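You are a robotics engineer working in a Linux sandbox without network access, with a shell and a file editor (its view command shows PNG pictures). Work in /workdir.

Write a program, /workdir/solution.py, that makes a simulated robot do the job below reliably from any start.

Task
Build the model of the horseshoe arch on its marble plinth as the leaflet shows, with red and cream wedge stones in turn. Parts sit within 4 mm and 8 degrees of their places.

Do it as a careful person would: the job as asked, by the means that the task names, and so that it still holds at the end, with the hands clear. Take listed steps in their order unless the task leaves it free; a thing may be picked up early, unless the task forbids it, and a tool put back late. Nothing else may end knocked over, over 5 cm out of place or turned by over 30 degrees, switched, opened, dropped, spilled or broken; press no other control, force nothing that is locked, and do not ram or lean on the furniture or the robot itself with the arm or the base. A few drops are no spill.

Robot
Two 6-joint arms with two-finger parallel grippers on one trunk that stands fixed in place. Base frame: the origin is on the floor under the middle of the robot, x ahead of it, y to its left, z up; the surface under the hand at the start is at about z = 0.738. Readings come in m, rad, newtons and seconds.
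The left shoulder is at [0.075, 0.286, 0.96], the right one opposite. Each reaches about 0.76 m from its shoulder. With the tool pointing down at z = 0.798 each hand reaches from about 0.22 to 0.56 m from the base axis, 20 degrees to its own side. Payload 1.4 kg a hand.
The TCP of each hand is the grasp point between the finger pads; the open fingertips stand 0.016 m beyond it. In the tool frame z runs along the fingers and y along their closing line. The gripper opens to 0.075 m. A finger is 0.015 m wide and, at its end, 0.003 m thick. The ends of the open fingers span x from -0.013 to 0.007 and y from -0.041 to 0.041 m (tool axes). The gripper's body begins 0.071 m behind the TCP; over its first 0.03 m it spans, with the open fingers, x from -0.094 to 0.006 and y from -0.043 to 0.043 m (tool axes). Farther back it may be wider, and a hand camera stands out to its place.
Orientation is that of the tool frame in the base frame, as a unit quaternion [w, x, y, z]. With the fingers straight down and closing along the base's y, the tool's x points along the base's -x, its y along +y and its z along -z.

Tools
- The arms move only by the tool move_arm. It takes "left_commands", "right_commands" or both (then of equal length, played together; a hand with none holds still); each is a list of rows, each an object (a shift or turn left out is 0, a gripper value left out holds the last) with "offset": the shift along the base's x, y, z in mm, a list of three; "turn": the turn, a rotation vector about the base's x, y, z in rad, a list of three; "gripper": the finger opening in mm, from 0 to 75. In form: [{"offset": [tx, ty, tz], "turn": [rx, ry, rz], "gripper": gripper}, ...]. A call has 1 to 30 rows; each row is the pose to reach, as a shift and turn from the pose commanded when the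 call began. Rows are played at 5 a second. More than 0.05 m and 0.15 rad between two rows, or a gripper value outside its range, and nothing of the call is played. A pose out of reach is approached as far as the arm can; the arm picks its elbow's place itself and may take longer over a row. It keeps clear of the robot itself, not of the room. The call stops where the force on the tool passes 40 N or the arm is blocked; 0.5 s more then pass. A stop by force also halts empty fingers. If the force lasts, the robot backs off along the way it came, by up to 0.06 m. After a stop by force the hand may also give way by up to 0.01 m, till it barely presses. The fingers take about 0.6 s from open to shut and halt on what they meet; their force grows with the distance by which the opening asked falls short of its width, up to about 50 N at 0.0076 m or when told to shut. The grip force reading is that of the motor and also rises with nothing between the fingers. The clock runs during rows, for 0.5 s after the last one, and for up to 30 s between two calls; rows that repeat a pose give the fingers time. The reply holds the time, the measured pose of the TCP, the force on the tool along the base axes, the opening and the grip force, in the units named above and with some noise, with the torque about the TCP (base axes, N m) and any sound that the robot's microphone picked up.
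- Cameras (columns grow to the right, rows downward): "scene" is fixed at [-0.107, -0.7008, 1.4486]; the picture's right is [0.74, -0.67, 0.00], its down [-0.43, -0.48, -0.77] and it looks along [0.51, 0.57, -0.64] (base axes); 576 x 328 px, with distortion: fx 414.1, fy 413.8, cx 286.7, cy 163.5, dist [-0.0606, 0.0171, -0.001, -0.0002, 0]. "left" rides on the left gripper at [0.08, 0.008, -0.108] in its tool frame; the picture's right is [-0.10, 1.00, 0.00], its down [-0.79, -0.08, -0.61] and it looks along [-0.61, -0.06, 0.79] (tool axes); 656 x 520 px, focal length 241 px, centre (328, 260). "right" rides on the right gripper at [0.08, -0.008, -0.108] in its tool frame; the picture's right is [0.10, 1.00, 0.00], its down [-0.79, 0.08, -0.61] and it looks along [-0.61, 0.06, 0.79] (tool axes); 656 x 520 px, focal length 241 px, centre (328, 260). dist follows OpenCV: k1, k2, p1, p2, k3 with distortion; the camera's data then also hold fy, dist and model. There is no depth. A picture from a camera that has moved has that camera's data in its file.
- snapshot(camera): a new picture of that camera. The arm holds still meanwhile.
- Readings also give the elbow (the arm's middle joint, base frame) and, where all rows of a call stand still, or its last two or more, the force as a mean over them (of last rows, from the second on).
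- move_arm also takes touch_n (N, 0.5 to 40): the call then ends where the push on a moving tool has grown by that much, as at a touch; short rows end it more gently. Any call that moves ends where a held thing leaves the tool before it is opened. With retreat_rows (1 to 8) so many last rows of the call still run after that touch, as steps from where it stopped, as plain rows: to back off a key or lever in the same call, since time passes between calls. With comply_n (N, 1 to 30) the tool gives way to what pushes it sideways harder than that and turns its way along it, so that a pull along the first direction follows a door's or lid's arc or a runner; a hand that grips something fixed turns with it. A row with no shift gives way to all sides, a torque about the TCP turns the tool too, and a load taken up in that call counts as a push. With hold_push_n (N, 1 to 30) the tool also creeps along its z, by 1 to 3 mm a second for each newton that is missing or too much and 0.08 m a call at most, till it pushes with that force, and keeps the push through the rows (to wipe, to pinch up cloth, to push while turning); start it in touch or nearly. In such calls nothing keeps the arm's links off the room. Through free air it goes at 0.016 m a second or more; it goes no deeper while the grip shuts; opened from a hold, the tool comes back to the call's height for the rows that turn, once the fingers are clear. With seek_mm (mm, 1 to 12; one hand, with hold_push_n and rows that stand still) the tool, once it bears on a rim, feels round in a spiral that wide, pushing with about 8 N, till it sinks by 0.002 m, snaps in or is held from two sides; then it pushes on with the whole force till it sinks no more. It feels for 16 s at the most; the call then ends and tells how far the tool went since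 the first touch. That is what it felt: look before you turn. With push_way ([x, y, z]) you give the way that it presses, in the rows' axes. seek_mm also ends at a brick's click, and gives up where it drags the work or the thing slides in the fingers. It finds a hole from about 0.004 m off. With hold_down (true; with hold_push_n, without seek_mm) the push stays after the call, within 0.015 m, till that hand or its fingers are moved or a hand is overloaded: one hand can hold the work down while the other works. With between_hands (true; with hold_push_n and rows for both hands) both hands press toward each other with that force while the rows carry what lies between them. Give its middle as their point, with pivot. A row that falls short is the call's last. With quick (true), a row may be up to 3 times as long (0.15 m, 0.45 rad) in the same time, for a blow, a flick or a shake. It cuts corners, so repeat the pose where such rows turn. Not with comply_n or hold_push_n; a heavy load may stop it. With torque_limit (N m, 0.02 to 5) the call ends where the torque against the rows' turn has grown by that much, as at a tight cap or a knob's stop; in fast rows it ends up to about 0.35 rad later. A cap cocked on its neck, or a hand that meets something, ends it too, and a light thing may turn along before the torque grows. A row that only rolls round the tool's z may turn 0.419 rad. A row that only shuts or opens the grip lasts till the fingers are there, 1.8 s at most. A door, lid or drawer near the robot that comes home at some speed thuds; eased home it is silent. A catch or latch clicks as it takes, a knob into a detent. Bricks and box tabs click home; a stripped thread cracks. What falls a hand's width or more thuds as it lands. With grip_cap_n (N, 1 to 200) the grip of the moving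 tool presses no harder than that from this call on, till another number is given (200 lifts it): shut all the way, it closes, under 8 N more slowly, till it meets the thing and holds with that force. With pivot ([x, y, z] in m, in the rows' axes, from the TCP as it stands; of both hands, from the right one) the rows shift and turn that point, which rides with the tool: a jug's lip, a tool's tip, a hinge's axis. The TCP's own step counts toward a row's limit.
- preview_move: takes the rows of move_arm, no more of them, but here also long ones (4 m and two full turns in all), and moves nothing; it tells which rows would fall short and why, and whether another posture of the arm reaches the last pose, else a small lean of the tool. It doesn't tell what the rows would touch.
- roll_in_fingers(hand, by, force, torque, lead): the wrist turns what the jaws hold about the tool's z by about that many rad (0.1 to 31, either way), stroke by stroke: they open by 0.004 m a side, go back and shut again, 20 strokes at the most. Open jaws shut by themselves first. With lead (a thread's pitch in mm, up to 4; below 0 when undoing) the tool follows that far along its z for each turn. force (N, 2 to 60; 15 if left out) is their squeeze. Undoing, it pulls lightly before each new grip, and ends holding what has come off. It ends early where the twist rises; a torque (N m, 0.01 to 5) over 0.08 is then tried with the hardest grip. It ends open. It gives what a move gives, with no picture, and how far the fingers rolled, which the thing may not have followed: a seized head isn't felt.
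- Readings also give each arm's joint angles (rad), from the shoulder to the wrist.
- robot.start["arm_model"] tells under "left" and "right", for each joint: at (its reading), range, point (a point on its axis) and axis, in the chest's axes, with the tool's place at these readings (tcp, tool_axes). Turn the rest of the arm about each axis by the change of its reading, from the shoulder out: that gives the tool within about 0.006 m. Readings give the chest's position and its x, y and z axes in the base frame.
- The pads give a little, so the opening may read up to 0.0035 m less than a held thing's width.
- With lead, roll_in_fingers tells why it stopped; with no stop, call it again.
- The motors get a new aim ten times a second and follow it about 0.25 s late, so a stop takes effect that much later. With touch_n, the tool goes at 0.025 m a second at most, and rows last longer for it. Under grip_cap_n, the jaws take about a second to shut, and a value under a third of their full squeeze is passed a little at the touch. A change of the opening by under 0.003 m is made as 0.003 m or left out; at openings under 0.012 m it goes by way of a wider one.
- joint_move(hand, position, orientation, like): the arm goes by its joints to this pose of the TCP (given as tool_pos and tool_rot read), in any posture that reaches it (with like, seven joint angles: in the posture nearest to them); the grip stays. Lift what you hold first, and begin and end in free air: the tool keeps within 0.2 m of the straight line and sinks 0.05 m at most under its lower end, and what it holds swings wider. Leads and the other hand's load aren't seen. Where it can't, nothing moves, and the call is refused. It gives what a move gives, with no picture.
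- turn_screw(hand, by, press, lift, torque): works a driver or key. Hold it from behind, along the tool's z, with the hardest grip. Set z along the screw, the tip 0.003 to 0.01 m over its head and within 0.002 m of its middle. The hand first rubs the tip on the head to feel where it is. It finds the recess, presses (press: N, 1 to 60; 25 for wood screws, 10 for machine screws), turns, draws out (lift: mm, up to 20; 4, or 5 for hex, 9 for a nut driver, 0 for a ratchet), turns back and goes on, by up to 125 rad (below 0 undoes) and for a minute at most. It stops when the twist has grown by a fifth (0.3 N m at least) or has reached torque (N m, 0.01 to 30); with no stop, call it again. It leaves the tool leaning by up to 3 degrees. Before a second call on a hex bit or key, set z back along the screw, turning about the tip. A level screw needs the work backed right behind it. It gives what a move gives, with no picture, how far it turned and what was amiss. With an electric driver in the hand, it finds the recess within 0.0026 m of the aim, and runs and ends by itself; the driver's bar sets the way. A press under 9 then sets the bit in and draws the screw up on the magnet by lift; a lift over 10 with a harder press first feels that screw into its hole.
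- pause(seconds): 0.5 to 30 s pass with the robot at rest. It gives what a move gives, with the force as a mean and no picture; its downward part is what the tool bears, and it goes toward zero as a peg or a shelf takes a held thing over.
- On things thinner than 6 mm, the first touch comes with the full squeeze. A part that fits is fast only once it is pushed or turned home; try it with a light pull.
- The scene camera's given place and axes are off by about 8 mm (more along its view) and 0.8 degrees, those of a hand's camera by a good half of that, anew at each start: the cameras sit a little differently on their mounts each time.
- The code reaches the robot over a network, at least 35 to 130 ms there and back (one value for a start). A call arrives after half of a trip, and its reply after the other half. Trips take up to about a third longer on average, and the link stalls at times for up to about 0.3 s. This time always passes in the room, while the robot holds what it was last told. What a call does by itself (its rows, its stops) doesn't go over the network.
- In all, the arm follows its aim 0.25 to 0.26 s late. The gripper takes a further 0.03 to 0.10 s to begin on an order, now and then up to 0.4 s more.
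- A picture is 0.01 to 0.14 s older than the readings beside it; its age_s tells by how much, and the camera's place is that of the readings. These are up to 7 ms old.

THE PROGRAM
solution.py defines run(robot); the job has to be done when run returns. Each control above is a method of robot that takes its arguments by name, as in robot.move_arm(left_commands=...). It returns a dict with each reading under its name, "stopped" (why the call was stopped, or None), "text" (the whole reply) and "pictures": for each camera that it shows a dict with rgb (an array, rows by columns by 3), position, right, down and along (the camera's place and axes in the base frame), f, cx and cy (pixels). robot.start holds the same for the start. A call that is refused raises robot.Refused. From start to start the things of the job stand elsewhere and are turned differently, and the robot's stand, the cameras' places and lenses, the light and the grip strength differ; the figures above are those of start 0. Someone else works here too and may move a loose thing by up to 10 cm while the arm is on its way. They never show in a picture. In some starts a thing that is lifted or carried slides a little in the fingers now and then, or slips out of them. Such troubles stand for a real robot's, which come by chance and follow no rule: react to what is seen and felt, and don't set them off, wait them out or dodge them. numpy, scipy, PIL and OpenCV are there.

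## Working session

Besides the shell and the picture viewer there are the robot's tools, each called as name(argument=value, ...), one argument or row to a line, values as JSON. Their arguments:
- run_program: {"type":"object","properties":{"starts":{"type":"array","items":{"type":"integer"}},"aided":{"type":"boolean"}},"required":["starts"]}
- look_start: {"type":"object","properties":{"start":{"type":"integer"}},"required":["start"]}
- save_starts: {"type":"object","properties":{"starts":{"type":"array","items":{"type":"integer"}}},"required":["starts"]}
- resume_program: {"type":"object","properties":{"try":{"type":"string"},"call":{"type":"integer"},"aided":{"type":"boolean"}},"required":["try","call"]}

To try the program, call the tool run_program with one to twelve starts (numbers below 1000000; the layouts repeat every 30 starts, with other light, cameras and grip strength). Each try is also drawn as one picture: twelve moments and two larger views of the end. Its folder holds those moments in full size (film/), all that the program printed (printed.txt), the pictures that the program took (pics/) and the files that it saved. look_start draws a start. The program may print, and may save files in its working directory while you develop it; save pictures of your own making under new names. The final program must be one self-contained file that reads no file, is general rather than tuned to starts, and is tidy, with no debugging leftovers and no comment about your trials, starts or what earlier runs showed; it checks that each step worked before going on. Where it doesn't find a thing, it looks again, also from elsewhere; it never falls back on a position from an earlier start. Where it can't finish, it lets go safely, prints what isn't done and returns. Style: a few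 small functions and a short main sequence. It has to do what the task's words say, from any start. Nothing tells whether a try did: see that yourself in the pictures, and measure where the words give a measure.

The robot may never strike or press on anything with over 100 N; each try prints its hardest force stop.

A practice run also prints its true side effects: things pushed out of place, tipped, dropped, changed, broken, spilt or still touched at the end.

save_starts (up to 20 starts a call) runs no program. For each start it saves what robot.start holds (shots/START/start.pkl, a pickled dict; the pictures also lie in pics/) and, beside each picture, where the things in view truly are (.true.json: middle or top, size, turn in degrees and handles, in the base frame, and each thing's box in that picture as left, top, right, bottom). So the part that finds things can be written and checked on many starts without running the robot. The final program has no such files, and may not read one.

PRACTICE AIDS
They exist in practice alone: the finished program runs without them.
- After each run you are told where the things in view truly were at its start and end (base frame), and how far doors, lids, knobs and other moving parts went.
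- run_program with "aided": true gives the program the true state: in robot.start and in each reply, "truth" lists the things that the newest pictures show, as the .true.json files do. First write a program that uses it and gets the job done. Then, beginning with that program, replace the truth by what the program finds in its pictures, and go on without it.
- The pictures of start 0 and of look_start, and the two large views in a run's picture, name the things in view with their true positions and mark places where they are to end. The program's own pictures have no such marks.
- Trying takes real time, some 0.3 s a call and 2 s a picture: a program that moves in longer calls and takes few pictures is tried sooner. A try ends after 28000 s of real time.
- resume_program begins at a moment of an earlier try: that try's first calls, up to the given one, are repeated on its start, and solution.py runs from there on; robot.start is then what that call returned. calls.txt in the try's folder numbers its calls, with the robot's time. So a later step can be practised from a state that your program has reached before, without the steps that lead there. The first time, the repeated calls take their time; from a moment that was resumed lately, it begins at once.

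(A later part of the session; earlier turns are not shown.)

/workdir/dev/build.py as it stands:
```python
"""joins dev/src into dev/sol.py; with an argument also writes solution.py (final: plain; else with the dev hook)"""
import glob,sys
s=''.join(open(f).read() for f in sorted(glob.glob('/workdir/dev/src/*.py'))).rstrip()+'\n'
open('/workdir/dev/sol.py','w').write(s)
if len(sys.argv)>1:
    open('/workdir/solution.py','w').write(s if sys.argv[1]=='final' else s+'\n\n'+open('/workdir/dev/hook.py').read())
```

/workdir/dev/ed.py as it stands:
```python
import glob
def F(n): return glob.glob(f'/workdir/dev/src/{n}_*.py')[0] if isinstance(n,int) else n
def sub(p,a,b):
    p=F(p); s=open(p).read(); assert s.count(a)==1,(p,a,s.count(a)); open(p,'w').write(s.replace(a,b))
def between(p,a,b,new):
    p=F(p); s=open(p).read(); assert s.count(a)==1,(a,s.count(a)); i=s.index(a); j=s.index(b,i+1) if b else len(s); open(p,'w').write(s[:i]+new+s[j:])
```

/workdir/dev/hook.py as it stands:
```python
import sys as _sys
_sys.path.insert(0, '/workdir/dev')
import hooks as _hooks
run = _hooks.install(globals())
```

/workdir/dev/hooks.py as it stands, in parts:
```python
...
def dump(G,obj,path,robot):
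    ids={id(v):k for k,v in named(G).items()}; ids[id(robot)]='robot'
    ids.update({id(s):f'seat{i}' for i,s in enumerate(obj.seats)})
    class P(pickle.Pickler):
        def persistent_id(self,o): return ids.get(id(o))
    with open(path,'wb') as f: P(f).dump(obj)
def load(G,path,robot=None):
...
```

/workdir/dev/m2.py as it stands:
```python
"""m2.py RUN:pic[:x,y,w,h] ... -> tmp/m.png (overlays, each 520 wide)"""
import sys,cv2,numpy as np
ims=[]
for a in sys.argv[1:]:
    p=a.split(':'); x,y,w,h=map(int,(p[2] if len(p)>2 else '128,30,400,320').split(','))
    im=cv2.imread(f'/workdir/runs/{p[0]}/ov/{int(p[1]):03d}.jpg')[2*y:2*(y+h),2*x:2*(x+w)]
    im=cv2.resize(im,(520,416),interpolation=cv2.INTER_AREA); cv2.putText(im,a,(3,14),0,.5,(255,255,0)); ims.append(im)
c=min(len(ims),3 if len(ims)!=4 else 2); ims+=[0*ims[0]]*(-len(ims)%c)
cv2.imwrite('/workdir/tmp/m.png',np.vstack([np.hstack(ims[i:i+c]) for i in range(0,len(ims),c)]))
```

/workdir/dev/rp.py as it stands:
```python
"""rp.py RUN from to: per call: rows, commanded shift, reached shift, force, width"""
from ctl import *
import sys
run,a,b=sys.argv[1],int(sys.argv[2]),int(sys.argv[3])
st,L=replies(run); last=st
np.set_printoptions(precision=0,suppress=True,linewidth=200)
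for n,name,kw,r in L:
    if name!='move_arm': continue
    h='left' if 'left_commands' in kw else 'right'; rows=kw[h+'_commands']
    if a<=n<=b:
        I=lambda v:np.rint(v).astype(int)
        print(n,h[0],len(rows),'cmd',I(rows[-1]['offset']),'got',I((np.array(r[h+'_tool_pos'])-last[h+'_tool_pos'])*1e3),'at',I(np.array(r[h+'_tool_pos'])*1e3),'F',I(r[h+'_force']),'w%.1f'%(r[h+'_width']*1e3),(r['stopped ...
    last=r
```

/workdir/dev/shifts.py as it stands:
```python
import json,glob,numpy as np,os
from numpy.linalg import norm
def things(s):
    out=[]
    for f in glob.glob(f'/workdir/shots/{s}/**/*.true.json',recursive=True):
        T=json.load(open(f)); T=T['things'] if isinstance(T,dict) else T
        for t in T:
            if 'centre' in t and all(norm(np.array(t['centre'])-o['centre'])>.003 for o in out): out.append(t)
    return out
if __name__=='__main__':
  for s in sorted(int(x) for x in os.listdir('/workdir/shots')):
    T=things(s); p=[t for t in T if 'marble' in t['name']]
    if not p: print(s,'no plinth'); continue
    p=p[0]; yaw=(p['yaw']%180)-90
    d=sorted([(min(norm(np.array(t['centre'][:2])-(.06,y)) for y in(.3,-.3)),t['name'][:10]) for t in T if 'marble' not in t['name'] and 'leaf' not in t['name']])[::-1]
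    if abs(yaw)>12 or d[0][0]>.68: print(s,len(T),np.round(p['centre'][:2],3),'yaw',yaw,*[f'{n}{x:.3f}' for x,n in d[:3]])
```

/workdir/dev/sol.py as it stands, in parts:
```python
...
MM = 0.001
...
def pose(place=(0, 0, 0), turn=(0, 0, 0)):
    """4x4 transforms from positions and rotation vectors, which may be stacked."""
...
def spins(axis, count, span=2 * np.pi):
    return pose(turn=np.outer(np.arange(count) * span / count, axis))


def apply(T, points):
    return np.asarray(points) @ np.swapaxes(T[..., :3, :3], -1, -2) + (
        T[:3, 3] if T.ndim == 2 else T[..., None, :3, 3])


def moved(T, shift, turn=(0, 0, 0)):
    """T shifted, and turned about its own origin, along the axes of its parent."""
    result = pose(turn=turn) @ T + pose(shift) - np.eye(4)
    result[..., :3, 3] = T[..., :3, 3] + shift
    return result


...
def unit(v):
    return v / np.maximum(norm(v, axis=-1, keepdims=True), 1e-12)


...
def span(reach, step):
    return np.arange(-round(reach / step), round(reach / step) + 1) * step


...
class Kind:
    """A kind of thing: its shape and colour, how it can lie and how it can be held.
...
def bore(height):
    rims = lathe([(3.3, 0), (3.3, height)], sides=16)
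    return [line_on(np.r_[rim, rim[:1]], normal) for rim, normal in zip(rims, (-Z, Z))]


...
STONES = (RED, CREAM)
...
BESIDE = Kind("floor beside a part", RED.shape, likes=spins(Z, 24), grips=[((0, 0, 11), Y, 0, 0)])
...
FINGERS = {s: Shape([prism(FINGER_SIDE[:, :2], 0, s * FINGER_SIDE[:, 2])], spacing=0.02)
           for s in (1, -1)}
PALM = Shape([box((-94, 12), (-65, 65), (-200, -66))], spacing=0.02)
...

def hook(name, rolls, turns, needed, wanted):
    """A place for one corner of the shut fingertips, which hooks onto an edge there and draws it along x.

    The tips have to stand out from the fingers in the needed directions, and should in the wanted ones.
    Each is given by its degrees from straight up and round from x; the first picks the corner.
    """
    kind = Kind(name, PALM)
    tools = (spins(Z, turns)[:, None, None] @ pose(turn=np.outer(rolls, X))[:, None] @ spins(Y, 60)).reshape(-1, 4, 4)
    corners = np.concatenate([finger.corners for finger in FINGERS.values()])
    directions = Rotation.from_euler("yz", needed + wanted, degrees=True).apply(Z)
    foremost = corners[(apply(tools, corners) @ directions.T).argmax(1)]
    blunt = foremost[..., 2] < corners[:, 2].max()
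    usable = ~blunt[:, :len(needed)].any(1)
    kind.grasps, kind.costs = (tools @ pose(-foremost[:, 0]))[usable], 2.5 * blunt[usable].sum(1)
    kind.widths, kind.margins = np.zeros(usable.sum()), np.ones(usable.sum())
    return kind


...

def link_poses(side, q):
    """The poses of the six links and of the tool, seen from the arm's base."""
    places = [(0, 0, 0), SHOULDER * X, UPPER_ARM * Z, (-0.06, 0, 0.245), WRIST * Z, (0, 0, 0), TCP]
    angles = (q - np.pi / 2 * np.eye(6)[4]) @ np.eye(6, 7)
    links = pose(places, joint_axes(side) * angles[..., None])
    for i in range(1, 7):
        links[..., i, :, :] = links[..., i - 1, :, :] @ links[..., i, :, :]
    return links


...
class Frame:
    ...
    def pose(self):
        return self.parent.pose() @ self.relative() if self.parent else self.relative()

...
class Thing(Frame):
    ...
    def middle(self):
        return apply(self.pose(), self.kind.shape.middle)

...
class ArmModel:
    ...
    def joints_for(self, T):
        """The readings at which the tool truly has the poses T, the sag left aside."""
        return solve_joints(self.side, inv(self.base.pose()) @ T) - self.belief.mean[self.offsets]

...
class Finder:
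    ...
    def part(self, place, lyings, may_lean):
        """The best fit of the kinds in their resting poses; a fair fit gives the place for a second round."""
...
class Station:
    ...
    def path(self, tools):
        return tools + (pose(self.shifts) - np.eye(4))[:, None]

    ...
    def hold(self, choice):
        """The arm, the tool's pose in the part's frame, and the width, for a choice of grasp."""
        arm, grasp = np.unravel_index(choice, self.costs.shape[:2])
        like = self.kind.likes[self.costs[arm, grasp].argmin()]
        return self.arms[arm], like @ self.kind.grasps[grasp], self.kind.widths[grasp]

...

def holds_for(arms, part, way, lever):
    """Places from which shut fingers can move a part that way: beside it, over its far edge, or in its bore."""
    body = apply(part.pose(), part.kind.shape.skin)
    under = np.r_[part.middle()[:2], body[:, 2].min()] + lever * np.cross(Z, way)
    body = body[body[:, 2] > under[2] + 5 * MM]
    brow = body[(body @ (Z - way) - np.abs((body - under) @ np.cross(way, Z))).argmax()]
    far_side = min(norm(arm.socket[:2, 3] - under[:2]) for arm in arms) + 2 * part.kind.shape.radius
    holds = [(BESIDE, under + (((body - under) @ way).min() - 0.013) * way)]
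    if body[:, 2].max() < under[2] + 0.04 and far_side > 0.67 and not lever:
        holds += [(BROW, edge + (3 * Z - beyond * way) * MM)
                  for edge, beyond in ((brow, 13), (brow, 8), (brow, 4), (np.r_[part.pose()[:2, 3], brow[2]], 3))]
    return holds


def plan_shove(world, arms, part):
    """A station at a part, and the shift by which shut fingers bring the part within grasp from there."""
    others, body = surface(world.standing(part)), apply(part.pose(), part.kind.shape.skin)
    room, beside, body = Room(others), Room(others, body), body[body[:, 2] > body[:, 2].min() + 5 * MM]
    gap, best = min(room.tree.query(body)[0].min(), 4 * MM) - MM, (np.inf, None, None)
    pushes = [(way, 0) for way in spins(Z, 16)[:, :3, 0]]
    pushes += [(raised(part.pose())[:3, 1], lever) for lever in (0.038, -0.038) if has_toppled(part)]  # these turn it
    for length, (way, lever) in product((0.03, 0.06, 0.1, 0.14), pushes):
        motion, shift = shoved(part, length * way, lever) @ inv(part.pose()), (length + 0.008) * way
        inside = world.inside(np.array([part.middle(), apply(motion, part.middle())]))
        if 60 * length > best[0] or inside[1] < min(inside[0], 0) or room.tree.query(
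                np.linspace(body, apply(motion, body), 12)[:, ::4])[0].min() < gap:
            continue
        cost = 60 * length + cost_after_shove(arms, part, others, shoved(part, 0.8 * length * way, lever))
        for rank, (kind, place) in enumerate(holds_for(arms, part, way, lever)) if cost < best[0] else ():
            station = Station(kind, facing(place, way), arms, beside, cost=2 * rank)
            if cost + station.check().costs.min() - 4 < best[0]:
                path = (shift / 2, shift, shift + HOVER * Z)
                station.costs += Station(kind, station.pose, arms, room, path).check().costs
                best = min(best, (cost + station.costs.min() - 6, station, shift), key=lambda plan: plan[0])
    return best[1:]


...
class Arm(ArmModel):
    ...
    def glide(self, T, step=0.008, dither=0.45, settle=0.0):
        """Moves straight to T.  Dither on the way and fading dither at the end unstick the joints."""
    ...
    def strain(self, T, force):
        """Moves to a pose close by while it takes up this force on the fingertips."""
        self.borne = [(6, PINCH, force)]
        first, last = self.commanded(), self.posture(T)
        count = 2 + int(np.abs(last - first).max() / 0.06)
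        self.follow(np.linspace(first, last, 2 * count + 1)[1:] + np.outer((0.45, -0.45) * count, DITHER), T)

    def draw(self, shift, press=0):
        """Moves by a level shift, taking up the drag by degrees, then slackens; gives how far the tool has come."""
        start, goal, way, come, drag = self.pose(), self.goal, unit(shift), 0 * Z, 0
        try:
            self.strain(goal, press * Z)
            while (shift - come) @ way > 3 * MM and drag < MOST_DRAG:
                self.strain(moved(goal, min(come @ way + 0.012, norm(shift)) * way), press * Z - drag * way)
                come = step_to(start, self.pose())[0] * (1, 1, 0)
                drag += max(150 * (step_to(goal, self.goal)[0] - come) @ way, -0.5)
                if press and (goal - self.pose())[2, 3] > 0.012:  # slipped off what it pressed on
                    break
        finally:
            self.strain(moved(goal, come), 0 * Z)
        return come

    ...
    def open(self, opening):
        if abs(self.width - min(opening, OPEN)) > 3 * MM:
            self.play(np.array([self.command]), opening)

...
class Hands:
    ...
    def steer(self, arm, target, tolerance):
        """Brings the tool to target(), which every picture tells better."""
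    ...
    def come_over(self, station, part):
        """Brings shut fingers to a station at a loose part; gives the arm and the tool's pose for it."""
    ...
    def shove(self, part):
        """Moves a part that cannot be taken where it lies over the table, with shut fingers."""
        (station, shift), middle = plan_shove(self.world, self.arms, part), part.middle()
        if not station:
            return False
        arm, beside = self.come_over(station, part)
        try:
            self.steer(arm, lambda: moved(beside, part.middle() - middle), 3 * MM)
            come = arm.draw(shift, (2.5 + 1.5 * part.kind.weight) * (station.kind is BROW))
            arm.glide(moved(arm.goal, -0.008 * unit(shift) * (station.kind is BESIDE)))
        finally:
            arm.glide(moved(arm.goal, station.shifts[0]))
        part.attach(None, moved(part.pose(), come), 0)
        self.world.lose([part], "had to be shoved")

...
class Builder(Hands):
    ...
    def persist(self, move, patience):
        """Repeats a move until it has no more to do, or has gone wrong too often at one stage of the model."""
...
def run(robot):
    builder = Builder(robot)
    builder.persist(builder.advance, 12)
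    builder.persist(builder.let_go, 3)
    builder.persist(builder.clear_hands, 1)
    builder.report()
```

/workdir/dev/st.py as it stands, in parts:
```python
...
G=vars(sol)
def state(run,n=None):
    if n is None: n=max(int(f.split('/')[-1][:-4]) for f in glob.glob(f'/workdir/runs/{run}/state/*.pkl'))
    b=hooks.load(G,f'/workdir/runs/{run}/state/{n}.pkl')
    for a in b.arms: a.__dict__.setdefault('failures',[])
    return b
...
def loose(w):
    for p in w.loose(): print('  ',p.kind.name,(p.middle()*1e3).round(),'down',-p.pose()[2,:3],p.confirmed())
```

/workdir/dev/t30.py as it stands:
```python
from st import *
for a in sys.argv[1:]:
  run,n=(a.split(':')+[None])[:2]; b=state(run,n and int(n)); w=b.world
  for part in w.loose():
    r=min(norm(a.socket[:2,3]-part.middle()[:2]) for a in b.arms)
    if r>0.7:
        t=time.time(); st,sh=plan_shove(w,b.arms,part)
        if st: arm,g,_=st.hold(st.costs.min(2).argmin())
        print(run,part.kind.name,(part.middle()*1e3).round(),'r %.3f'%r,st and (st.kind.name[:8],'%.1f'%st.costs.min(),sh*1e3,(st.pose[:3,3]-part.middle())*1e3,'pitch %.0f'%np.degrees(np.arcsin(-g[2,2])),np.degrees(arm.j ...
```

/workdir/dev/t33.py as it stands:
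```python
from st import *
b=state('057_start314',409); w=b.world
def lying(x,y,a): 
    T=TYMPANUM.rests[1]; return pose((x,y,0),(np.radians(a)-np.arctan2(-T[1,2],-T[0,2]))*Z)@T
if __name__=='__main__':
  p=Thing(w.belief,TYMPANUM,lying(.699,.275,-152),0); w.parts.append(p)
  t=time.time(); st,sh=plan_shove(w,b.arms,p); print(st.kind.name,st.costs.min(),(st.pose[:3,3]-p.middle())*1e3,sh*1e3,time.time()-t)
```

```bash
cd /workdir/dev; export OMP_NUM_THREADS=1; cat > e32.py <<'EOF'
from ed import *
between(20,'def hook(','def link_poses','''def hook(name, rolls, turns, needed, wanted, askew=np.pi):
    """A place for one corner of the shut fingertips, which hooks onto an edge there and draws it along x.

    The tips have to stand out from the fingers in the needed directions, and should in the wanted ones.
    Each is given by its degrees from straight up and round from x; the first picks the corner.
    Seen from above, the fingers run from the tips along x, or at most so far askew.
    """
    kind = Kind(name, PALM)
    tools = (spins(Z, turns)[:, None, None] @ pose(turn=np.outer(rolls, X))[:, None] @ spins(Y, 60)).reshape(-1, 4, 4)
    corners = np.concatenate([finger.corners for finger in FINGERS.values()])
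    directions = Rotation.from_euler("yz", needed + wanted, degrees=True).apply(Z)
    foremost = corners[(apply(tools, corners) @ directions.T).argmax(1)]
    blunt = foremost[..., 2] < corners[:, 2].max()
    usable = ~blunt[:, :len(needed)].any(1) & (np.abs(np.arctan2(tools[:, 1, 2], -tools[:, 0, 2])) <= askew)
    kind.grasps, kind.costs = (tools @ pose(-foremost[:, 0]))[usable], 2.5 * blunt[usable].sum(1)
    kind.widths, kind.margins = np.zeros(usable.sum()), np.ones(usable.sum())
    return kind


BORE, BROW = (hook(name, (0.95, -0.95, 1.1, -1.1, 1.25, -1.25), 48,  # a hand on its side reaches farthest
                   [(173, 0), (180, 0)], [(170, 30), (170, -30), (167, 0), (164, 0)], askew)
              for name, askew in (("rim of a bore", np.pi), ("far edge of a part's top", 0.6)))
FLANGE = hook("underside of a flange", span(1.2, 0.24), 24, [(66, 0), (172, 180)], [(62, 20), (62, -20), (52, 0)])


''')
between(50,'def holds_for(','def plan_shove','''def holds_for(arms, part, way, lever):
    """Places from which shut fingers can move a part that way: beside it, in its bore, or over its far edge."""
    T = part.pose()
    body = apply(T, part.kind.shape.skin)
    under = np.r_[part.middle()[:2], body[:, 2].min()] + lever * np.cross(Z, way)
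    body = body[body[:, 2] > under[2] + 5 * MM]
    brow = body[(body @ (Z - way) - np.abs((body - under) @ np.cross(way, Z))).argmax()]
    far_side = min(norm(arm.socket[:2, 3] - under[:2]) for arm in arms) + 2 * part.kind.shape.radius
    holds = [(BESIDE, under + (((body - under) @ way).min() - 0.013) * way)]
    if body[:, 2].max() < under[2] + 0.045 and far_side > 0.67 and not lever:
        if part.kind not in STONES and abs(T[2, 2]) > 0.99:
            holds += [(BORE, np.r_[T[:2, 3], body[:, 2].max()] + 3 * (Z - way) * MM)]
        holds += [(BROW, brow + (3 * Z - beyond * way) * MM) for beyond in (13, 8, 4)]
    return holds


''')
sub(60,'''            self.strain(goal, press * Z)
            while''','''            self.strain(goal, press * Z)
            pressed = self.pose()
            while''')
sub(60,"if press and (goal - self.pose())[2, 3] > 0.012:","if press and (pressed - self.pose())[2, 3] > 0.009:")
sub(60,"(station.kind is BROW))","(station.kind is not BESIDE))")
sub(60,"builder.persist(builder.advance, 12)","builder.persist(builder.advance, 16)")
EOF
python e32.py; python build.py; python - <<'EOF'
from st import *
print(len(BORE.grasps),len(BROW.grasps),len(FLANGE.grasps))
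EOF
sed -i 's/if r>0.7:/if r>0.68 and np.isinf(cost_to_take(b.arms,part,surface(w.standing(part)))):/' t30.py
(python t33.py; python t30.py 072_start327:115 072_start327:378 072_start335:183 ) > ../tmp/a.txt 2>&1 & python t30.py 057_start317 057_start322 > ../tmp/b.txt 2>&1; wait; cat ../tmp/a.txt ../tmp/b.txt
```

```text
2322 318 153
far edge of a part's top 6.010159 [53.1 22.  21.4] [-99.8 -41.3   0. ] 21.655102729797363
072_start327 red wedge stone [774. 346. 751.] r 0.715 ('far edge', '7.2', array([-48.1, -48.1,   0. ]), array([21.7, 26.3, 22. ]), 'pitch 34', array([ -8.2,  80.8,  43. ,   3.8,  98.1, 104.3])) 5s
072_start327 column capital [749. 524. 750.] r 0.725 ('rim of a', '10.4', array([  -0., -108.,    0.]), array([ 0.,  3., 15.]), 'pitch 35', array([-13.9,  83.8,  34.4,  10.5,  99.2, -78.8])) 3s
072_start327 column capital [746. 505. 756.] r 0.716 ('far edge', '7.9', array([-68.,   0.,   0.]), array([27. ,  0.4, 18.7]), 'pitch 35', array([ -16.3,   82.4,   37.6,    8.5,   84.4, -105.9])) 7s
072_start335 column capital [ 805. -313.  750.] r 0.745 ('rim of a', '8.3', array([-62.8,  26. ,   0. ]), array([ 2.8, -1.1, 15. ]), 'pitch 35', array([ -1.3,  78.4,  45.1,   2.5, 108.1,  95.1])) 3s
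057_start317 red wedge stone [ 727. -155.  751.] r 0.682 ('far edge', '7.1', array([-104.7, -104.7,    0. ]), array([24.8, 25.5, 10.3]), 'pitch 34', array([ 7.8, 81.8, 40. ,  6.8, 84. , 76. ])) 8s
057_start317 column foot [ 799. -287.  746.] r 0.739 ('rim of a', '24.1', array([-108.,    0.,    0.]), array([ 3.,  0., 11.]), 'pitch 27', array([  1.5,  87.2,  37.5,  -2.5,  79.3, -90. ])) 3s
057_start322 column foot [749.  -8. 746.] r 0.749 ('rim of a', '12.8', array([-41.3,  99.8,   0. ]), array([ 1.1, -2.8, 11. ]), 'pitch 34', array([  23.5,   88.6,   29.5,    5. ,   78.1, -110.4])) 6s
057_start322 column shaft [ 809. -271.  773.] r 0.750 None 1s
```

```bash
cd /workdir/dev; export OMP_NUM_THREADS=1; python - <<'EOF'
from ed import *
sub(50,'''    far_side = min(norm(arm.socket[:2, 3] - under[:2]) for arm in arms) + 2 * part.kind.shape.radius
''','''    ray = min(((under - arm.socket[:3, 3]) * (1, 1, 0) for arm in arms), key=norm)
''')
sub(50,"and far_side > 0.67 and not lever:","and norm(ray) + 2 * part.kind.shape.radius > 0.67 and not lever:")
sub(50,'''        if part.kind not in STONES and abs(T[2, 2]) > 0.99:
            holds += [(BORE, np.r_[T[:2, 3], body[:, 2].max()] + 3 * (Z - way) * MM)]''',
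'''        if part.kind not in STONES and abs(T[2, 2]) > 0.99:  # as it presses, the hand swings in a little
            holds += [(BORE, np.r_[T[:2, 3], body[:, 2].max()] + (3 * Z + 2.5 * unit(ray) - 2 * way) * MM)]''')
EOF
python build.py x; grep -n "states\|'more'\|'span'\|'state'" -A2 hooks.py | head -50
```

```text
118:        S.b=self; os.makedirs('state',exist_ok=True); dump(G,self,f'state/{S.robot.n}.pkl',S.robot); log('== advance')
119-        done=sum(p.seat is not None for p in self.world.parts)
120-        if done>=cfg.get('stop_after',99) or os.path.exists('/workdir/STOP') or os.path.exists('STOP') or S.robot.t>cfg.get('max_time',6000): raise KeyboardInterrupt
--
125:        if cfg.get('states') and robot.start['time']>0:
126-            def miss(s):
127-                f=open(f'/workdir/runs/{s[0]}/replies.pkl','rb'); pickle.load(f); q={}
--
131:            cfg['state']='/workdir/runs/%s/state/%d.pkl'%tuple(min(cfg['states'],key=miss))
132:        if cfg.get('state') and robot.start['time']>0:
133:            self.__dict__.update(load(G,cfg['state'],robot).__dict__); robot.n=int(os.path.basename(cfg['state'])[:-4])
134-            for a in self.arms: a.__dict__.setdefault('failures',[])
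135-            self.__dict__.setdefault('pushes',0); self.__dict__.setdefault('next_stand',None)
136:            if cfg.get('more'): cfg['stop_after']=cfg['more']+sum(p.seat is not None for p in self.world.parts); cfg['max_time']=robot.start['time']+cfg.get('span',500)
137-            if cfg.get('patch'): exec(cfg['patch'],G,{'self':self})
138-        else:
```

```bash
cd /workdir/dev; python - <<'EOF'
import json
c=json.load(open('cfg0.json')); c.update(states=[['072_start327',115],['057_start317',195],['057_start322',316],['057_start314',409],['072_start327',378]],more=2,span=700)
json.dump(c,open('cfg.json','w'))
EOF
```

```text
(no output)
```

resume_program(
  try="072_start327",
  call=115,
)

```text
start 327: the program ran to its end; ended at 977 s after 246 calls; force stops 0; side effects: none; picture: runs/073_start327/film.png
truly, at the start (base frame, m): marble plinth middle [0.592, 0.118, 0.83], turned -93.0 degrees; column foot middle [0.69, 0.055, 0.758], turned -77.0 degrees; column shaft middle [0.641, 0.525, 0.785], turned 172.0 degrees; column capital middle [0.728, 0.544, 0.762], turned 0.0 degrees; springer block middle [0.555, 0.358, 0.768], turned -177.0 degrees; column foot middle [0.475, -0.204, 0.758], turned -136.0 degrees; column shaft middle [0.754, 0.151, 0.785], turned -174.0 degrees; column capital middle [0.711, -0.201, 0.762], turned -139.0 degrees; springer block middle [0.516, -0.304, 0.768], turned 99.0 degrees; tympanum panel middle [0.532, 0.509, 0.794], turned -121.0 degrees; red wedge stone middle [0.476, 0.321, 0.762], turned -86.0 degrees; cream wedge stone middle [0.545, -0.064, 0.762], turned -96.0 degrees; red wedge stone middle [0.76, 0.368, 0.762], turned -79.0 degrees; cream wedge stone middle [0.557,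 -0.153, 0.762], turned -99.0 degrees; red wedge stone middle [0.461, 0.049, 0.762], turned -82.0 degrees; cream wedge stone middle [0.631, 0.304, 0.762], turned -92.0 degrees
truly, at the end (base frame, m): marble plinth middle [0.548, 0.123, 0.83], turned -77.0 degrees; column foot middle [0.551, -0.072, 0.758], turned -97.0 degrees; column shaft middle [0.641, 0.525, 0.785], turned 172.0 degrees; column capital middle [0.745, 0.547, 0.762], turned -108.0 degrees; springer block middle [0.555, 0.358, 0.768], turned -177.0 degrees; column foot middle [0.563, 0.052, 0.78], turned -125.0 degrees; column shaft middle [0.754, 0.151, 0.785], turned -174.0 degrees; column capital middle [0.711, -0.201, 0.762], turned -139.0 degrees; springer block middle [0.516, -0.304, 0.768], turned 99.0 degrees; tympanum panel middle [0.532, 0.509, 0.794], turned -121.0 degrees; red wedge stone middle [0.476, 0.321, 0.762], turned -86.0 degrees; cream wedge stone middle [0.615, -0.223, 0.762], turned -178.0 degrees; red wedge stone middle [0.713, 0.326, 0.762], turned -78.0 degrees; cream wedge stone middle [0.557, -0.153, 0.762], turned -99.0 degrees; red wedge stone middle [0.461, 0.049, 0.762], turned -82.0 degrees; cream wedge stone middle [0.631, 0.304, 0.762], turned -92.0 degrees
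13 setbacks; calls 361 pics 65 cpu 221 MB 714 real 810; stopped by dev
```

```bash
cd /workdir/dev; export OMP_NUM_THREADS=1; grep -n "shove \|SETBACK\|free\|make_room\|set_aside\|pull_rod" ../runs/073_start327/log.txt | cut -c1-150; python rp.py 073_start327 140 215 | cut -c1-100
```

```text
10: 121   288   11   shove red[774. 346.] 
14: 137   330   17    !! SETBACK the red wedge stone had to be shoved
25: 141   340   26   shove capital[749. 524.] 
30: 155   379   35    !! SETBACK the column capital had to be shoved
41: 159   387   41   shove foot[689.  42.] 
45: 171   429   53    !! SETBACK the column foot had to be shoved
56: 177   453   62   shove capital[760. 521.] 
60: 190   493   70    !! SETBACK the column capital had to be shoved
71: 194   501   77   shove foot[689.  41.] 
75: 206   544   89    !! SETBACK the column foot had to be shoved
86: 212   568   98   shove capital[756. 516.] 
90: 225   610  109    !! SETBACK the column capital had to be shoved
101: 229   618  116   shove foot[687.  40.] 
105: 241   662  128    !! SETBACK the column foot had to be shoved
116: 247   686  137   shove capital[760. 521.] 
120: 260   725  145    !! SETBACK the column capital had to be shoved
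131: 264   733  153   shove capital[761. 526.] 
135: 276   768  160    !! SETBACK the column capital had to be shoved
148: 282   780  168   shove capital[756. 509.] 
153: 295   823  181    !! SETBACK the column capital had to be shoved
164: 299   832  189   shove capital[766. 526.] 
194: 329   897  198   !! SETBACK there is no free way for the arm
195: 329   897  198  PRINT Setback: there is no free way for the arm
200: 329   897  200   !! SETBACK there is no free way for the arm
201: 329   897  200  PRINT Setback: there is no free way for the arm
206: 329   897  203   !! SETBACK there is no free way for the arm
207: 329   897  203  PRINT Setback: there is no free way for the arm
211: 329   897  203  free foot[660.  26.] 
212: 329   897  203   make_room foot[660.  26.] 
215: 329   897  204    set_aside cream[541. -78.] 3 
140 l 6 cmd [-46 121  12] got [-46 120  18] at [510 436 972] F [-2 -2  0] w0.0  
142 l 15 cmd [ 220  100 -146] got [ 219  101 -150] at [728 537 822] F [-14  -4   2] w0.0  
144 l 20 cmd [ -2   1 -38] got [ -2   0 -38] at [726 537 784] F [0 1 0] w0.0  
146 l 14 cmd [0 0 0] got [1 2 2] at [728 538 786] F [3 0 0] w0.0  
148 l 6 cmd [-19  -4 -38] got [-3  0 -6] at [724 538 780] F [5 1 2] w0.0  
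149 l 4 cmd [  0 -12   0] got [ 0 -4  0] at [725 534 780] F [14  4 -3] w0.0  
150 l 4 cmd [  3 -13  -2] got [ 0 -6  0] at [725 528 780] F [0 2 2] w0.0  
151 l 4 cmd [  2 -13  -2] got [  5 -28  -6] at [730 501 774] F [-1  0  2] w0.0  
152 l 4 cmd [  0 -23   2] got [ -9 -19 -18] at [720 482 756] F [8 1 1] w0.0  
153 l 8 cmd [ 6 11 41] got [-1  0 28] at [719 482 784] F [ 5  1 -3] w0.0  
154 l 2 cmd [ 0 -2 -2] got [1 0 1] at [720 482 785] F [-3 -1  1] w0.0  
155 l 7 cmd [ 0  0 40] got [ 0  1 36] at [720 482 821] F [-11  -1   1] w0.0  
156 l 15 cmd [-149  -38  136] got [-147  -38  139] at [574 444 960] F [14  3  4] w0.0  
158 l 7 cmd [-123  127   18] got [-124  128   18] at [450 572 978] F [4 3 2] w0.0  
160 l 10 cmd [-270  -74   62] got [-269  -74   65] at [ 181  497 1043] F [2 2 1] w0.0  
161 r 30 cmd [ 475  554 -213] got [ 476  551 -211] at [695  38 834] F [ 6  2 -2] w0.0  
162 r 3 cmd [-4 12 -3] got [-4 13 -1] at [691  50 833] F [2 0 2] w0.0  
164 r 20 cmd [ -1   1 -39] got [ -3   4 -44] at [688  54 790] F [-15  -8   3] w0.0  
166 r 6 cmd [-15 -12 -38] got [ 0 -4 -6] at [687  50 784] F [10  6  0] w0.0  
167 r 8 cmd [-8 -9  1] got [-8 -7  0] at [679  44 784] F [5 3 1] w0.0  
168 r 8 cmd [-9 -9  2] got [-13 -14 -11] at [666  29 773] F [4 4 0] w0.0  
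169 r 6 cmd [12  3 37] got [ 0 -3 12] at [666  27 784] F [ 2  2 -1] w0.0  
170 r 2 cmd [-1  2 -2] got [-1  1  1] at [666  28 785] F [ 3  1 -2] w0.0  
171 r 7 cmd [ 0  0 40] got [ 0  0 39] at [665  28 824] F [ 7  3 -2] w0.0  
172 r 30 cmd [-449 -542  217] got [-446 -543  222] at [ 218 -515 1046] F [1 0 1] w0.0  
173 l 18 cmd [ 342 -393  -80] got [ 339 -391  -79] at [520 106 964] F [-6  3 -2] w0.0  
175 l 18 cmd [-341  393   80] got [-340  391   78] at [ 180  497 1042] F [-1 -5 -4] w0.0  
176 r 18 cmd [290 471 -70] got [288 468 -70] at [507 -46 976] F [-3 -2 -2] w0.0  
178 r 18 cmd [-289 -471   69] got [-286 -467   67] at [ 221 -513 1043] F [ 4 -2  3] w0.0  
179 l 20 cmd [ 559   41 -219] got [ 557   42 -215] at [738 539 827] F [-16  -3   3] w0.0  
181 l 20 cmd [  0  -1 -39] got [  1  -2 -41] at [739 537 786] F [-5 -1  1] w0.0  
183 l 6 cmd [-20  -4 -40] got [-4  1 -8] at [735 538 778] F [-9 -3  2] w0.0  
184 l 4 cmd [  0 -12   0] got [ 0 -6 -1] at [735 532 777] F [4 2 0] w0.0  
185 l 4 cmd [  3 -14  -2] got [-1 -7  0] at [734 525 777] F [5 3 1] w0.0  
186 l 4 cmd [  2 -13  -1] got [  6 -18   1] at [740 507 778] F [-5  0  3] w0.0  
187 l 4 cmd [  0 -13   2] got [-10 -22 -22] at [730 484 756] F [10  1 -3] w0.0  
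188 l 8 cmd [ 6  6 43] got [-2  3 26] at [728 487 782] F [ 6  0 -3] w0.0  
189 l 2 cmd [ 0 -2 -2] got [ 0 -2 -2] at [728 485 780] F [-1 -1  0] w0.0  
190 l 7 cmd [ 0  0 40] got [ 1 -1 38] at [729 485 817] F [3 1 0] w0.0  
191 l 16 cmd [-155  -43  139] got [-153  -43  141] at [576 442 958] F [6 1 2] w0.0  
193 l 7 cmd [-125  125   17] got [-125  126   21] at [451 568 979] F [0 0 0] w0.0  
195 l 10 cmd [-271  -72   62] got [-270  -70   62] at [ 181  497 1042] F [4 3 4] w0.0  
196 r 30 cmd [ 467  557 -213] got [ 465  553 -209] at [686  40 834] F [-14  -8   3] w0.0  
197 r 4 cmd [-5 14 -3] got [-4 15 -2] at [682  55 832] F [-15  -6   2] w0.0  
199 r 20 cmd [ -1   1 -39] got [ -3   1 -46] at [679  56 785] F [-1 -1  0] w0.0  
201 r 6 cmd [-14 -12 -36] got [-2 -1 -1] at [677  56 784] F [10  4  0] w0.0  
202 r 8 cmd [-8 -9  1] got [-7 -8  0] at [670  48 784] F [5 4 1] w0.0  
203 r 8 cmd [-9 -9  2] got [-11 -14 -11] at [658  33 773] F [5 4 1] w0.0  
204 r 6 cmd [12  4 36] got [-1 -2 12] at [657  31 785] F [13  7 -5] w0.0  
205 r 2 cmd [-1  2 -2] got [0 3 3] at [657  34 788] F [ 9  4 -4] w0.0  
206 r 7 cmd [ 0  0 40] got [ 0 -1 35] at [657  33 823] F [ 0  0 -1] w0.0  
207 r 30 cmd [-441 -547  216] got [-438 -546  222] at [ 219 -513 1045] F [-1  1 -1] w0.0  
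208 l 18 cmd [ 342 -393  -82] got [ 338 -392  -79] at [519 105 963] F [-5  3 -1] w0.0  
210 l 18 cmd [-342  393   82] got [-337  392   79] at [ 182  497 1042] F [1 1 1] w0.0  
211 r 18 cmd [290 470 -70] got [288 468 -65] at [508 -46 979] F [2 2 2] w0.0  
213 r 18 cmd [-289 -470   69] got [-287 -468   66] at [ 221 -514 1045] F [ 2 -1  1] w0.0  
214 l 21 cmd [ 556   35 -218] got [ 554   35 -211] at [736 532 831] F [12  3 -1] w0.0  
```

```bash
cd /workdir/dev; export OMP_NUM_THREADS=1; grep " pic" ../runs/073_start327/log.txt | awk '$1>=143 && $1<=200 {print $1,$4,$5}' | tr '\n' ';'; echo; grep " pic" ../runs/072_start335/log.txt | awk '$1>=190 && $1<=223 {print $1,$4,$5}' | tr '\n' ';'; cat rp.py; sed -n 1,166p src/10_geometry.py | grep -n "^def \|^class "; grep -n "class ArmModel" -A62 src/30_belief.py
```

```text
143 pic7 l;145 pic8 l;147 pic9 l;157 pic10 l;159 pic11 l;163 pic12 r;165 pic13 r;174 pic14 l;177 pic15 r;180 pic16 l;182 pic17 l;192 pic18 l;194 pic19 l;198 pic20 r;200 pic21 r;
192 pic48 r;194 pic49 r;203 pic50 r;205 pic51 r;207 pic52 r;209 pic53 r;216 pic54 r;218 pic55 r;220 pic56 r;222 pic57 r;"""rp.py RUN from to: per call: rows, commanded shift, reached shift, force, width"""
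from ctl import *
import sys
run,a,b=sys.argv[1],int(sys.argv[2]),int(sys.argv[3])
st,L=replies(run); last=st
np.set_printoptions(precision=0,suppress=True,linewidth=200)
for n,name,kw,r in L:
    if name!='move_arm': continue
    h='left' if 'left_commands' in kw else 'right'; rows=kw[h+'_commands']
    if a<=n<=b:
        I=lambda v:np.rint(v).astype(int)
        print(n,h[0],len(rows),'cmd',I(rows[-1]['offset']),'got',I((np.array(r[h+'_tool_pos'])-last[h+'_tool_pos'])*1e3),'at',I(np.array(r[h+'_tool_pos'])*1e3),'F',I(r[h+'_force']),'w%.1f'%(r[h+'_width']*1e3),(r['stopped'] or '')[:200],[l for l in r['text'].split('\n') if 'sound' in l or 'hear' in l] or '')
    last=r
24:class Setback(Exception):
30:def pose(place=(0, 0, 0), turn=(0, 0, 0)):
39:def spins(axis, count, span=2 * np.pi):
43:def apply(T, points):
48:def moved(T, shift, turn=(0, 0, 0)):
55:def step_to(A, B):
61:def unit(v):
65:def turn_onto(a, b):
71:def facing(place, way):
76:def grid(*axes):
80:def span(reach, step):
86:def lathe(profile, x=0, sides=36):
92:def prism(profile, front, back):
98:def box(x, y, z):
102:def body_edges(rings):
114:def line_on(points, normal):
120:def skin(corners, spacing):
128:class Shape:
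112:class ArmModel:
113-    """Where an arm and its camera truly are, given the readings."""
114-
115-    def __init__(self, belief, hand, start):
116-        self.belief, self.hand, self.side = belief, hand, SIDES[hand]
117-        self.socket = pose((0.06, 0.3 * self.side, 0.96))
118-        self.base = Frame(belief, self.socket, (4, 4, 10, 10, 10, 10))
119-        self.offsets, self.slack = belief.claim(25), belief.claim()
120-        self.mount = inv(tool_pose(start, hand)) @ camera_pose(start["pictures"][hand])
121-        self.camera = Frame(belief, self.mount, (3.5, 3.5, 3.5, 5, 5, 5), self)
122-        self.outline = Thing(belief, OPEN_HAND, np.eye(4), (0.1, 0.1, 0.1, 1, 1, 1), self)
123-        self.width = start[hand + "_width"]
124-        self.read(tool_pose(start, hand))
125-        self.pictured_at, self.cache = self.q, (None, None)
126-
127-    def read(self, tool):
128-        self.q = solve_joints(self.side, inv(self.socket) @ tool)
129-
130-    def note_picture(self, picture):
131-        """Takes the posture from a picture; the play and the small errors are new each time."""
132-        self.read(camera_pose(picture) @ inv(self.mount))
133-        self.belief.reset(self.slack, (2, 1, 1, 1.3, 1.3, 1.5))
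134-        travel, strain = np.sqrt(norm(self.q - self.pictured_at)), abs(stretch(self.q) - stretch(self.pictured_at))
135-        self.belief.loosen(self.offsets, 0.4 * travel)
136-        self.belief.loosen(self.base.slot, 0.15 * travel + 8 * strain)
137-        self.pictured_at = self.q
138-
139-    def rough(self):
140-        """Whether no picture has told the arm's errors yet."""
141-        J = self.camera.motion()[3:5]
142-        return np.trace(J @ self.belief.cov @ J.T) > 0.02 ** 2
143-
144-    def links(self, q):
145-        bent = q + sag(self.side, q.reshape(-1, 6)[-1]) + self.belief.mean[self.offsets]
146-        return self.base.pose() @ link_poses(self.side, bent)
147-
148-    def links_now(self):
149-        key = self.q.tobytes() + self.belief.mean.tobytes()
150-        if key != self.cache[0]:
151-            self.cache = key, self.links(self.q + self.belief.mean[self.slack])
152-        return self.cache[1]
153-
154-    def pose(self):
155-        return self.links_now()[-1]
156-
157-    def motion(self):
158-        J, links = self.base.motion(), self.links_now()[:6]
159-        axes = np.einsum("ijk,ik->ij", links[:, :3, :3], joint_axes(self.side)[:6])
160-        J[:, self.offsets] = J[:, self.slack] = np.c_[np.cross(links[:, :3, 3], axes), axes].T
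161-        return J
162-
163-    def joints_for(self, T):
164-        """The readings at which the tool truly has the poses T, the sag left aside."""
165-        return solve_joints(self.side, inv(self.base.pose()) @ T) - self.belief.mean[self.offsets]
166-
167-    def blinds(self):
168-        """The shapes of the hand, with their poses, that block its own camera's view."""
169-        return [(PALM, self.pose())] + [
170-            (shape, self.pose() @ pose(s * self.width / 2 * Y)) for s, shape in FINGERS.items()]
171-
172-
173-# ---------------------------------------------------------------- pictures
174-
```

```bash
cd /workdir/dev; export OMP_NUM_THREADS=1; R=258,200,140,112; python m2.py 073_start327:9:$R 073_start327:13:$R 073_start327:17:$R 073_start327:21:$R 072_start335:49:$R 072_start335:57:$R
```

```text
(no output)
```

View /workdir/tmp/m.png

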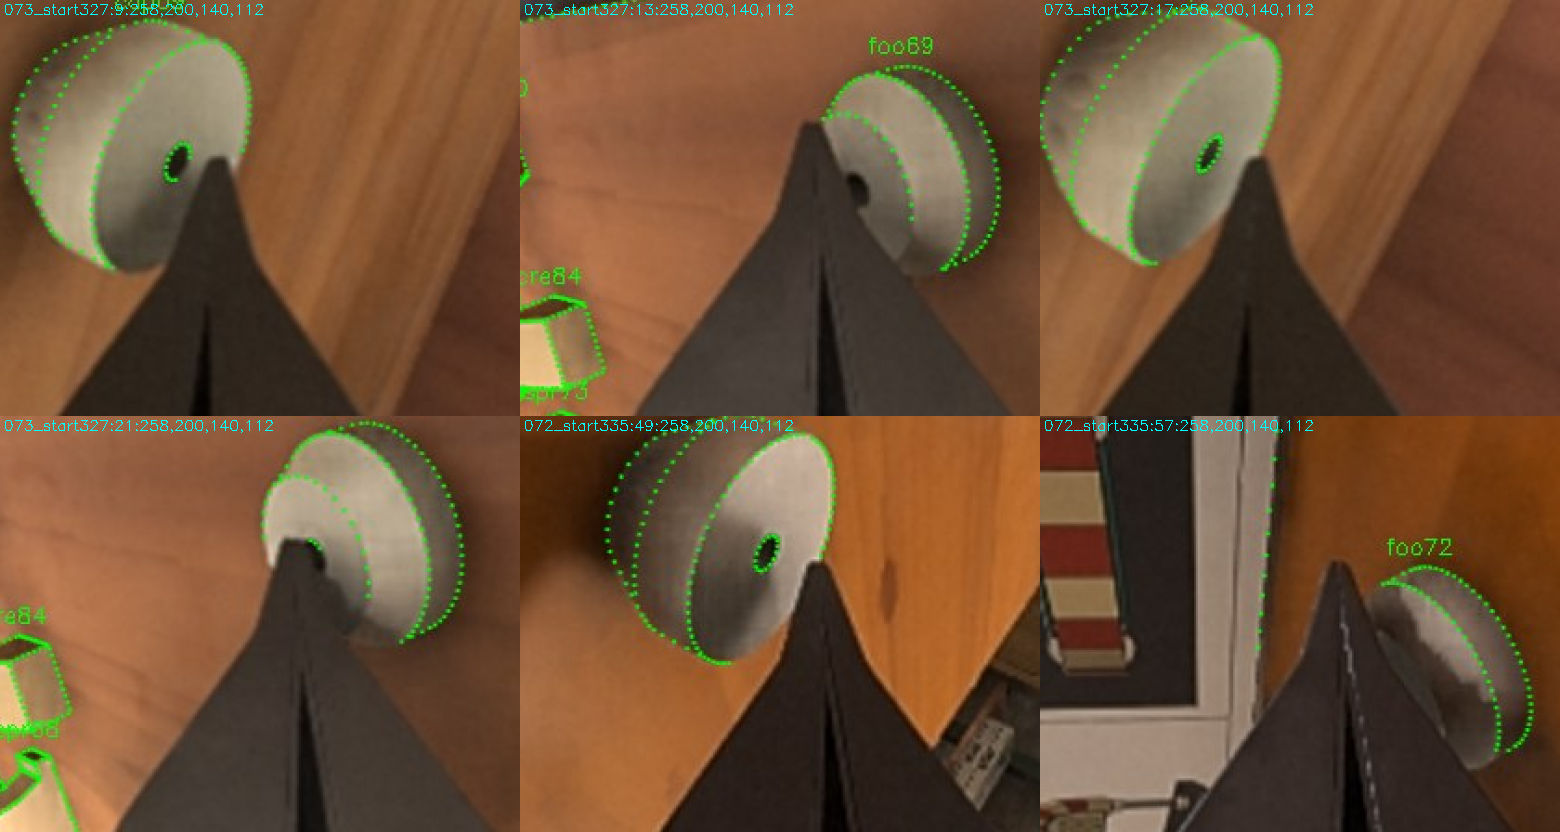

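```bash
cd /workdir/dev; export OMP_NUM_THREADS=1; cat far.py; python - <<'EOF'
import json,glob,numpy as np,os
rows=[]
for d in glob.glob('/workdir/shots/*'):
    f=glob.glob(d+'/**/*scene*.true.json',recursive=True)
    if not f: continue
    t=json.load(open(f[0])); t=t if isinstance(t,list) else t.get('things',t)
    out=[]
    for o in t:
        n=o['name']; m=o.get('middle')
        if m is None or 'plinth' in n or 'leaf' in n: continue
        r=min(np.hypot(m[0]-.06,m[1]-s*.3) for s in (1,-1))
        if r>0.685: out.append((round(r,3),n.split()[1] if 'column' in n else n.split()[0]))
    rows.append((max(out)[0] if out else 0,os.path.basename(d),sorted(out,reverse=True)))
print(len(rows))
for r in sorted(rows,reverse=True):
    if r[0]: print(r[1],' '.join('%s %.3f'%(b,a) for a,b in r[2]))
EOF
```

```text
from shifts import *
rows=[];n=0
for s in sorted(int(x) for x in os.listdir('/workdir/shots')):
    T=things(s); p=[t for t in T if 'marble' in t['name']]
    if not p: continue
    n+=1
    d=sorted([(min(norm(np.array(t['centre'][:2])-(.06,y)) for y in(.3,-.3)),t['name'][:10],t['centre'][1]) for t in T if 'marble' not in t['name'] and 'leaf' not in t['name']])[::-1]
    if d[0][0]>.712 or p[0]['centre'][0]>.57: rows.append((d[0][0],s,s%30,p[0]['centre'][0],*[f'{n}{x:.3f}/{y:.2f}' for x,n,y in d[:3]]))
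print(n)
for r in sorted(rows)[::-1]: print(*r[1:])
190
```

```bash
cd /workdir/dev; export OMP_NUM_THREADS=1; python far.py | sed 's/column //g'
```

```text
190
28 28 0.633 cap0.855/-0.38 foo0.826/0.28 sha0.775/0.01
2056 16 0.455 sha0.828/-0.17 foo0.708/-0.21 red wedge 0.669/-0.29
2066 26 0.656 tympanum p0.776/0.39 sha0.761/0.51 foo0.714/-0.21
65 5 0.584 cap0.734/-0.33 foo0.719/-0.16 foo0.677/-0.04
21 21 0.519 springer b0.724/-0.04 cap0.685/-0.64 red wedge 0.587/-0.08
2023 13 0.616 cap0.697/-0.20 springer b0.696/0.40 foo0.690/0.16
2049 9 0.711 foo0.688/0.41 cap0.670/0.27 sha0.665/-0.42
25 25 0.588 springer b0.666/-0.07 red wedge 0.640/0.29 foo0.638/0.56
2073 3 0.605 foo0.660/-0.26 cap0.636/0.55 cap0.594/-0.17
2043 3 0.605 foo0.660/-0.26 cap0.636/0.54 cap0.594/-0.17
2013 3 0.605 foo0.660/-0.26 cap0.636/0.54 cap0.594/-0.17
2074 4 0.651 springer b0.658/-0.49 sha0.655/-0.40 springer b0.648/0.44
```

```bash
cd /workdir/dev; export OMP_NUM_THREADS=1; python - <<'EOF'
from ed import *
sub(50,'''        if part.kind not in STONES and abs(T[2, 2]) > 0.99:  # as it presses, the hand swings in a little
            holds += [(BORE, np.r_[T[:2, 3], body[:, 2].max()] + (3 * Z + 2.5 * unit(ray) - 2 * way) * MM)]
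        holds += [(BROW, brow + (3 * Z - beyond * way) * MM) for beyond in (13, 8, 4)]
''','''        holds += [(BROW, brow + (3 * Z - beyond * way) * MM) for beyond in (13, 8, 4)]
        if part.kind not in STONES and abs(T[2, 2]) > 0.99:
            holds += [(BORE, np.r_[T[:2, 3], body[:, 2].max()] + (3 * Z - 2 * way) * MM)]
''')
sub(50,"beside it, in its bore, or over its far edge.","beside it, over its far edge, or in its bore.")
sub(50,"cost=2 * rank)","cost=2 * rank + 6 * (kind is BORE))")
sub(60,'''        arm, beside = self.come_over(station, part)
        try:
            self.steer(arm, lambda: moved(beside, part.middle() - middle), 3 * MM)
            come = arm.draw(shift, (2.5 + 1.5 * part.kind.weight) * (station.kind is not BESIDE))
            arm.glide(moved(arm.goal, -0.008 * unit(shift) * (station.kind is BESIDE)))
''','''        (arm, beside), hooked = self.come_over(station, part), station.kind is not BESIDE
        try:
            self.steer(arm, lambda: moved(beside, part.middle() - middle - 2 * MM * hooked * Z),
                       (1.3 if station.kind is BORE else 2.5) * MM)
            come = arm.draw(shift, (2.5 + 1.5 * part.kind.weight) * hooked)
            arm.glide(moved(arm.goal, -0.008 * unit(shift) * (not hooked)))
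''')
EOF
python build.py x; cat > t34.py <<'EOF'
from st import *
for a in sys.argv[1:]:
    run,n,kind,x,y=a.split(':'); b=state(run,int(n)); w=b.world; kind=G[kind]; at=np.array([float(x),float(y),0])*MM
    part=next((p for p in w.loose(kind) if norm((p.middle()-at)[:2])<.02),None)
    if not part: part=Thing(w.belief,kind,pose(at)@kind.rests[0],0); w.parts.append(part)
    t=time.time(); st,sh=plan_shove(w,b.arms,part)
    if st: arm,g,_=st.hold(c:=st.costs.min(2).argmin())
    print(a,st and (arm.hand,st.kind.name[:8],'%.1f'%st.costs.min(),'blunt',st.kind.costs[c%len(st.kind.costs)],sh*1e3,(st.pose[:3,3]-part.middle())*1e3,'pitch %.0f'%np.degrees(np.arcsin(-g[2,2])),np.degrees(arm.joints_for(st.pose@g))),'%.0fs'%(time.time()-t))
EOF
python t34.py 072_start327:115:FOOT:689:42 072_start327:115:CAPITAL:749:524 072_start335:183:CAPITAL:805:-313 > ../tmp/a.txt 2>&1 & python t34.py 072_start335:183:FOOT:775:-145 057_start317:195:FOOT:799:-287 057_start322:316:FOOT:749:-8 >../tmp/b.txt 2>&1; wait; cat ../tmp/a.txt ../tmp/b.txt
```

```text
072_start327:115:FOOT:689:42 ('right', 'far edge', '18.9', 'blunt', np.float64(0.0), array([-48.1, -48.1,   0. ]), array([13., 13., 11.]), 'pitch 36', array([  27.9,   88.3,   26.3,   13.6,   67.4, -106.1])) 8s
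072_start327:115:CAPITAL:749:524 ('left', 'rim of a', '22.1', 'blunt', np.float64(0.0), array([  -0., -108.,    0.]), array([ 0.,  2., 15.]), 'pitch 35', array([-13.8,  83.7,  34.6,  10.4,  99.2, -78.7])) 2s
072_start335:183:CAPITAL:805:-313 ('right', 'far edge', '14.7', 'blunt', np.float64(0.0), array([-76.4,  76.4,   0. ]), array([ 17.8, -17.2,  15. ]), 'pitch 36', array([ -2.7,  85.8,  30.2,   9.9, 107. ,  98.6])) 4s
072_start335:183:FOOT:775:-145 ('right', 'far edge', '7.4', 'blunt', np.float64(0.0), array([-76.4,  76.4,   0. ]), array([ 19.4, -19.4,  11. ]), 'pitch 34', array([ 11.8,  79. ,  45.5,   0.6, 112.3,  89.6])) 2s
057_start317:195:FOOT:799:-287 ('right', 'rim of a', '35.9', 'blunt', np.float64(7.5), array([-108.,    0.,    0.]), array([ 2.,  0., 11.]), 'pitch 27', array([  1.5,  86.7,  38.6,  -3. ,  79.3, -90. ])) 3s
057_start322:316:FOOT:749:-8 ('left', 'rim of a', '24.8', 'blunt', np.float64(0.0), array([-56.6, 136.7,   0. ]), array([ 0.8, -1.8, 11. ]), 'pitch 30', array([ 22.9,  88.7,  27.3,   4. , 101.7,  77.3])) 5s
```

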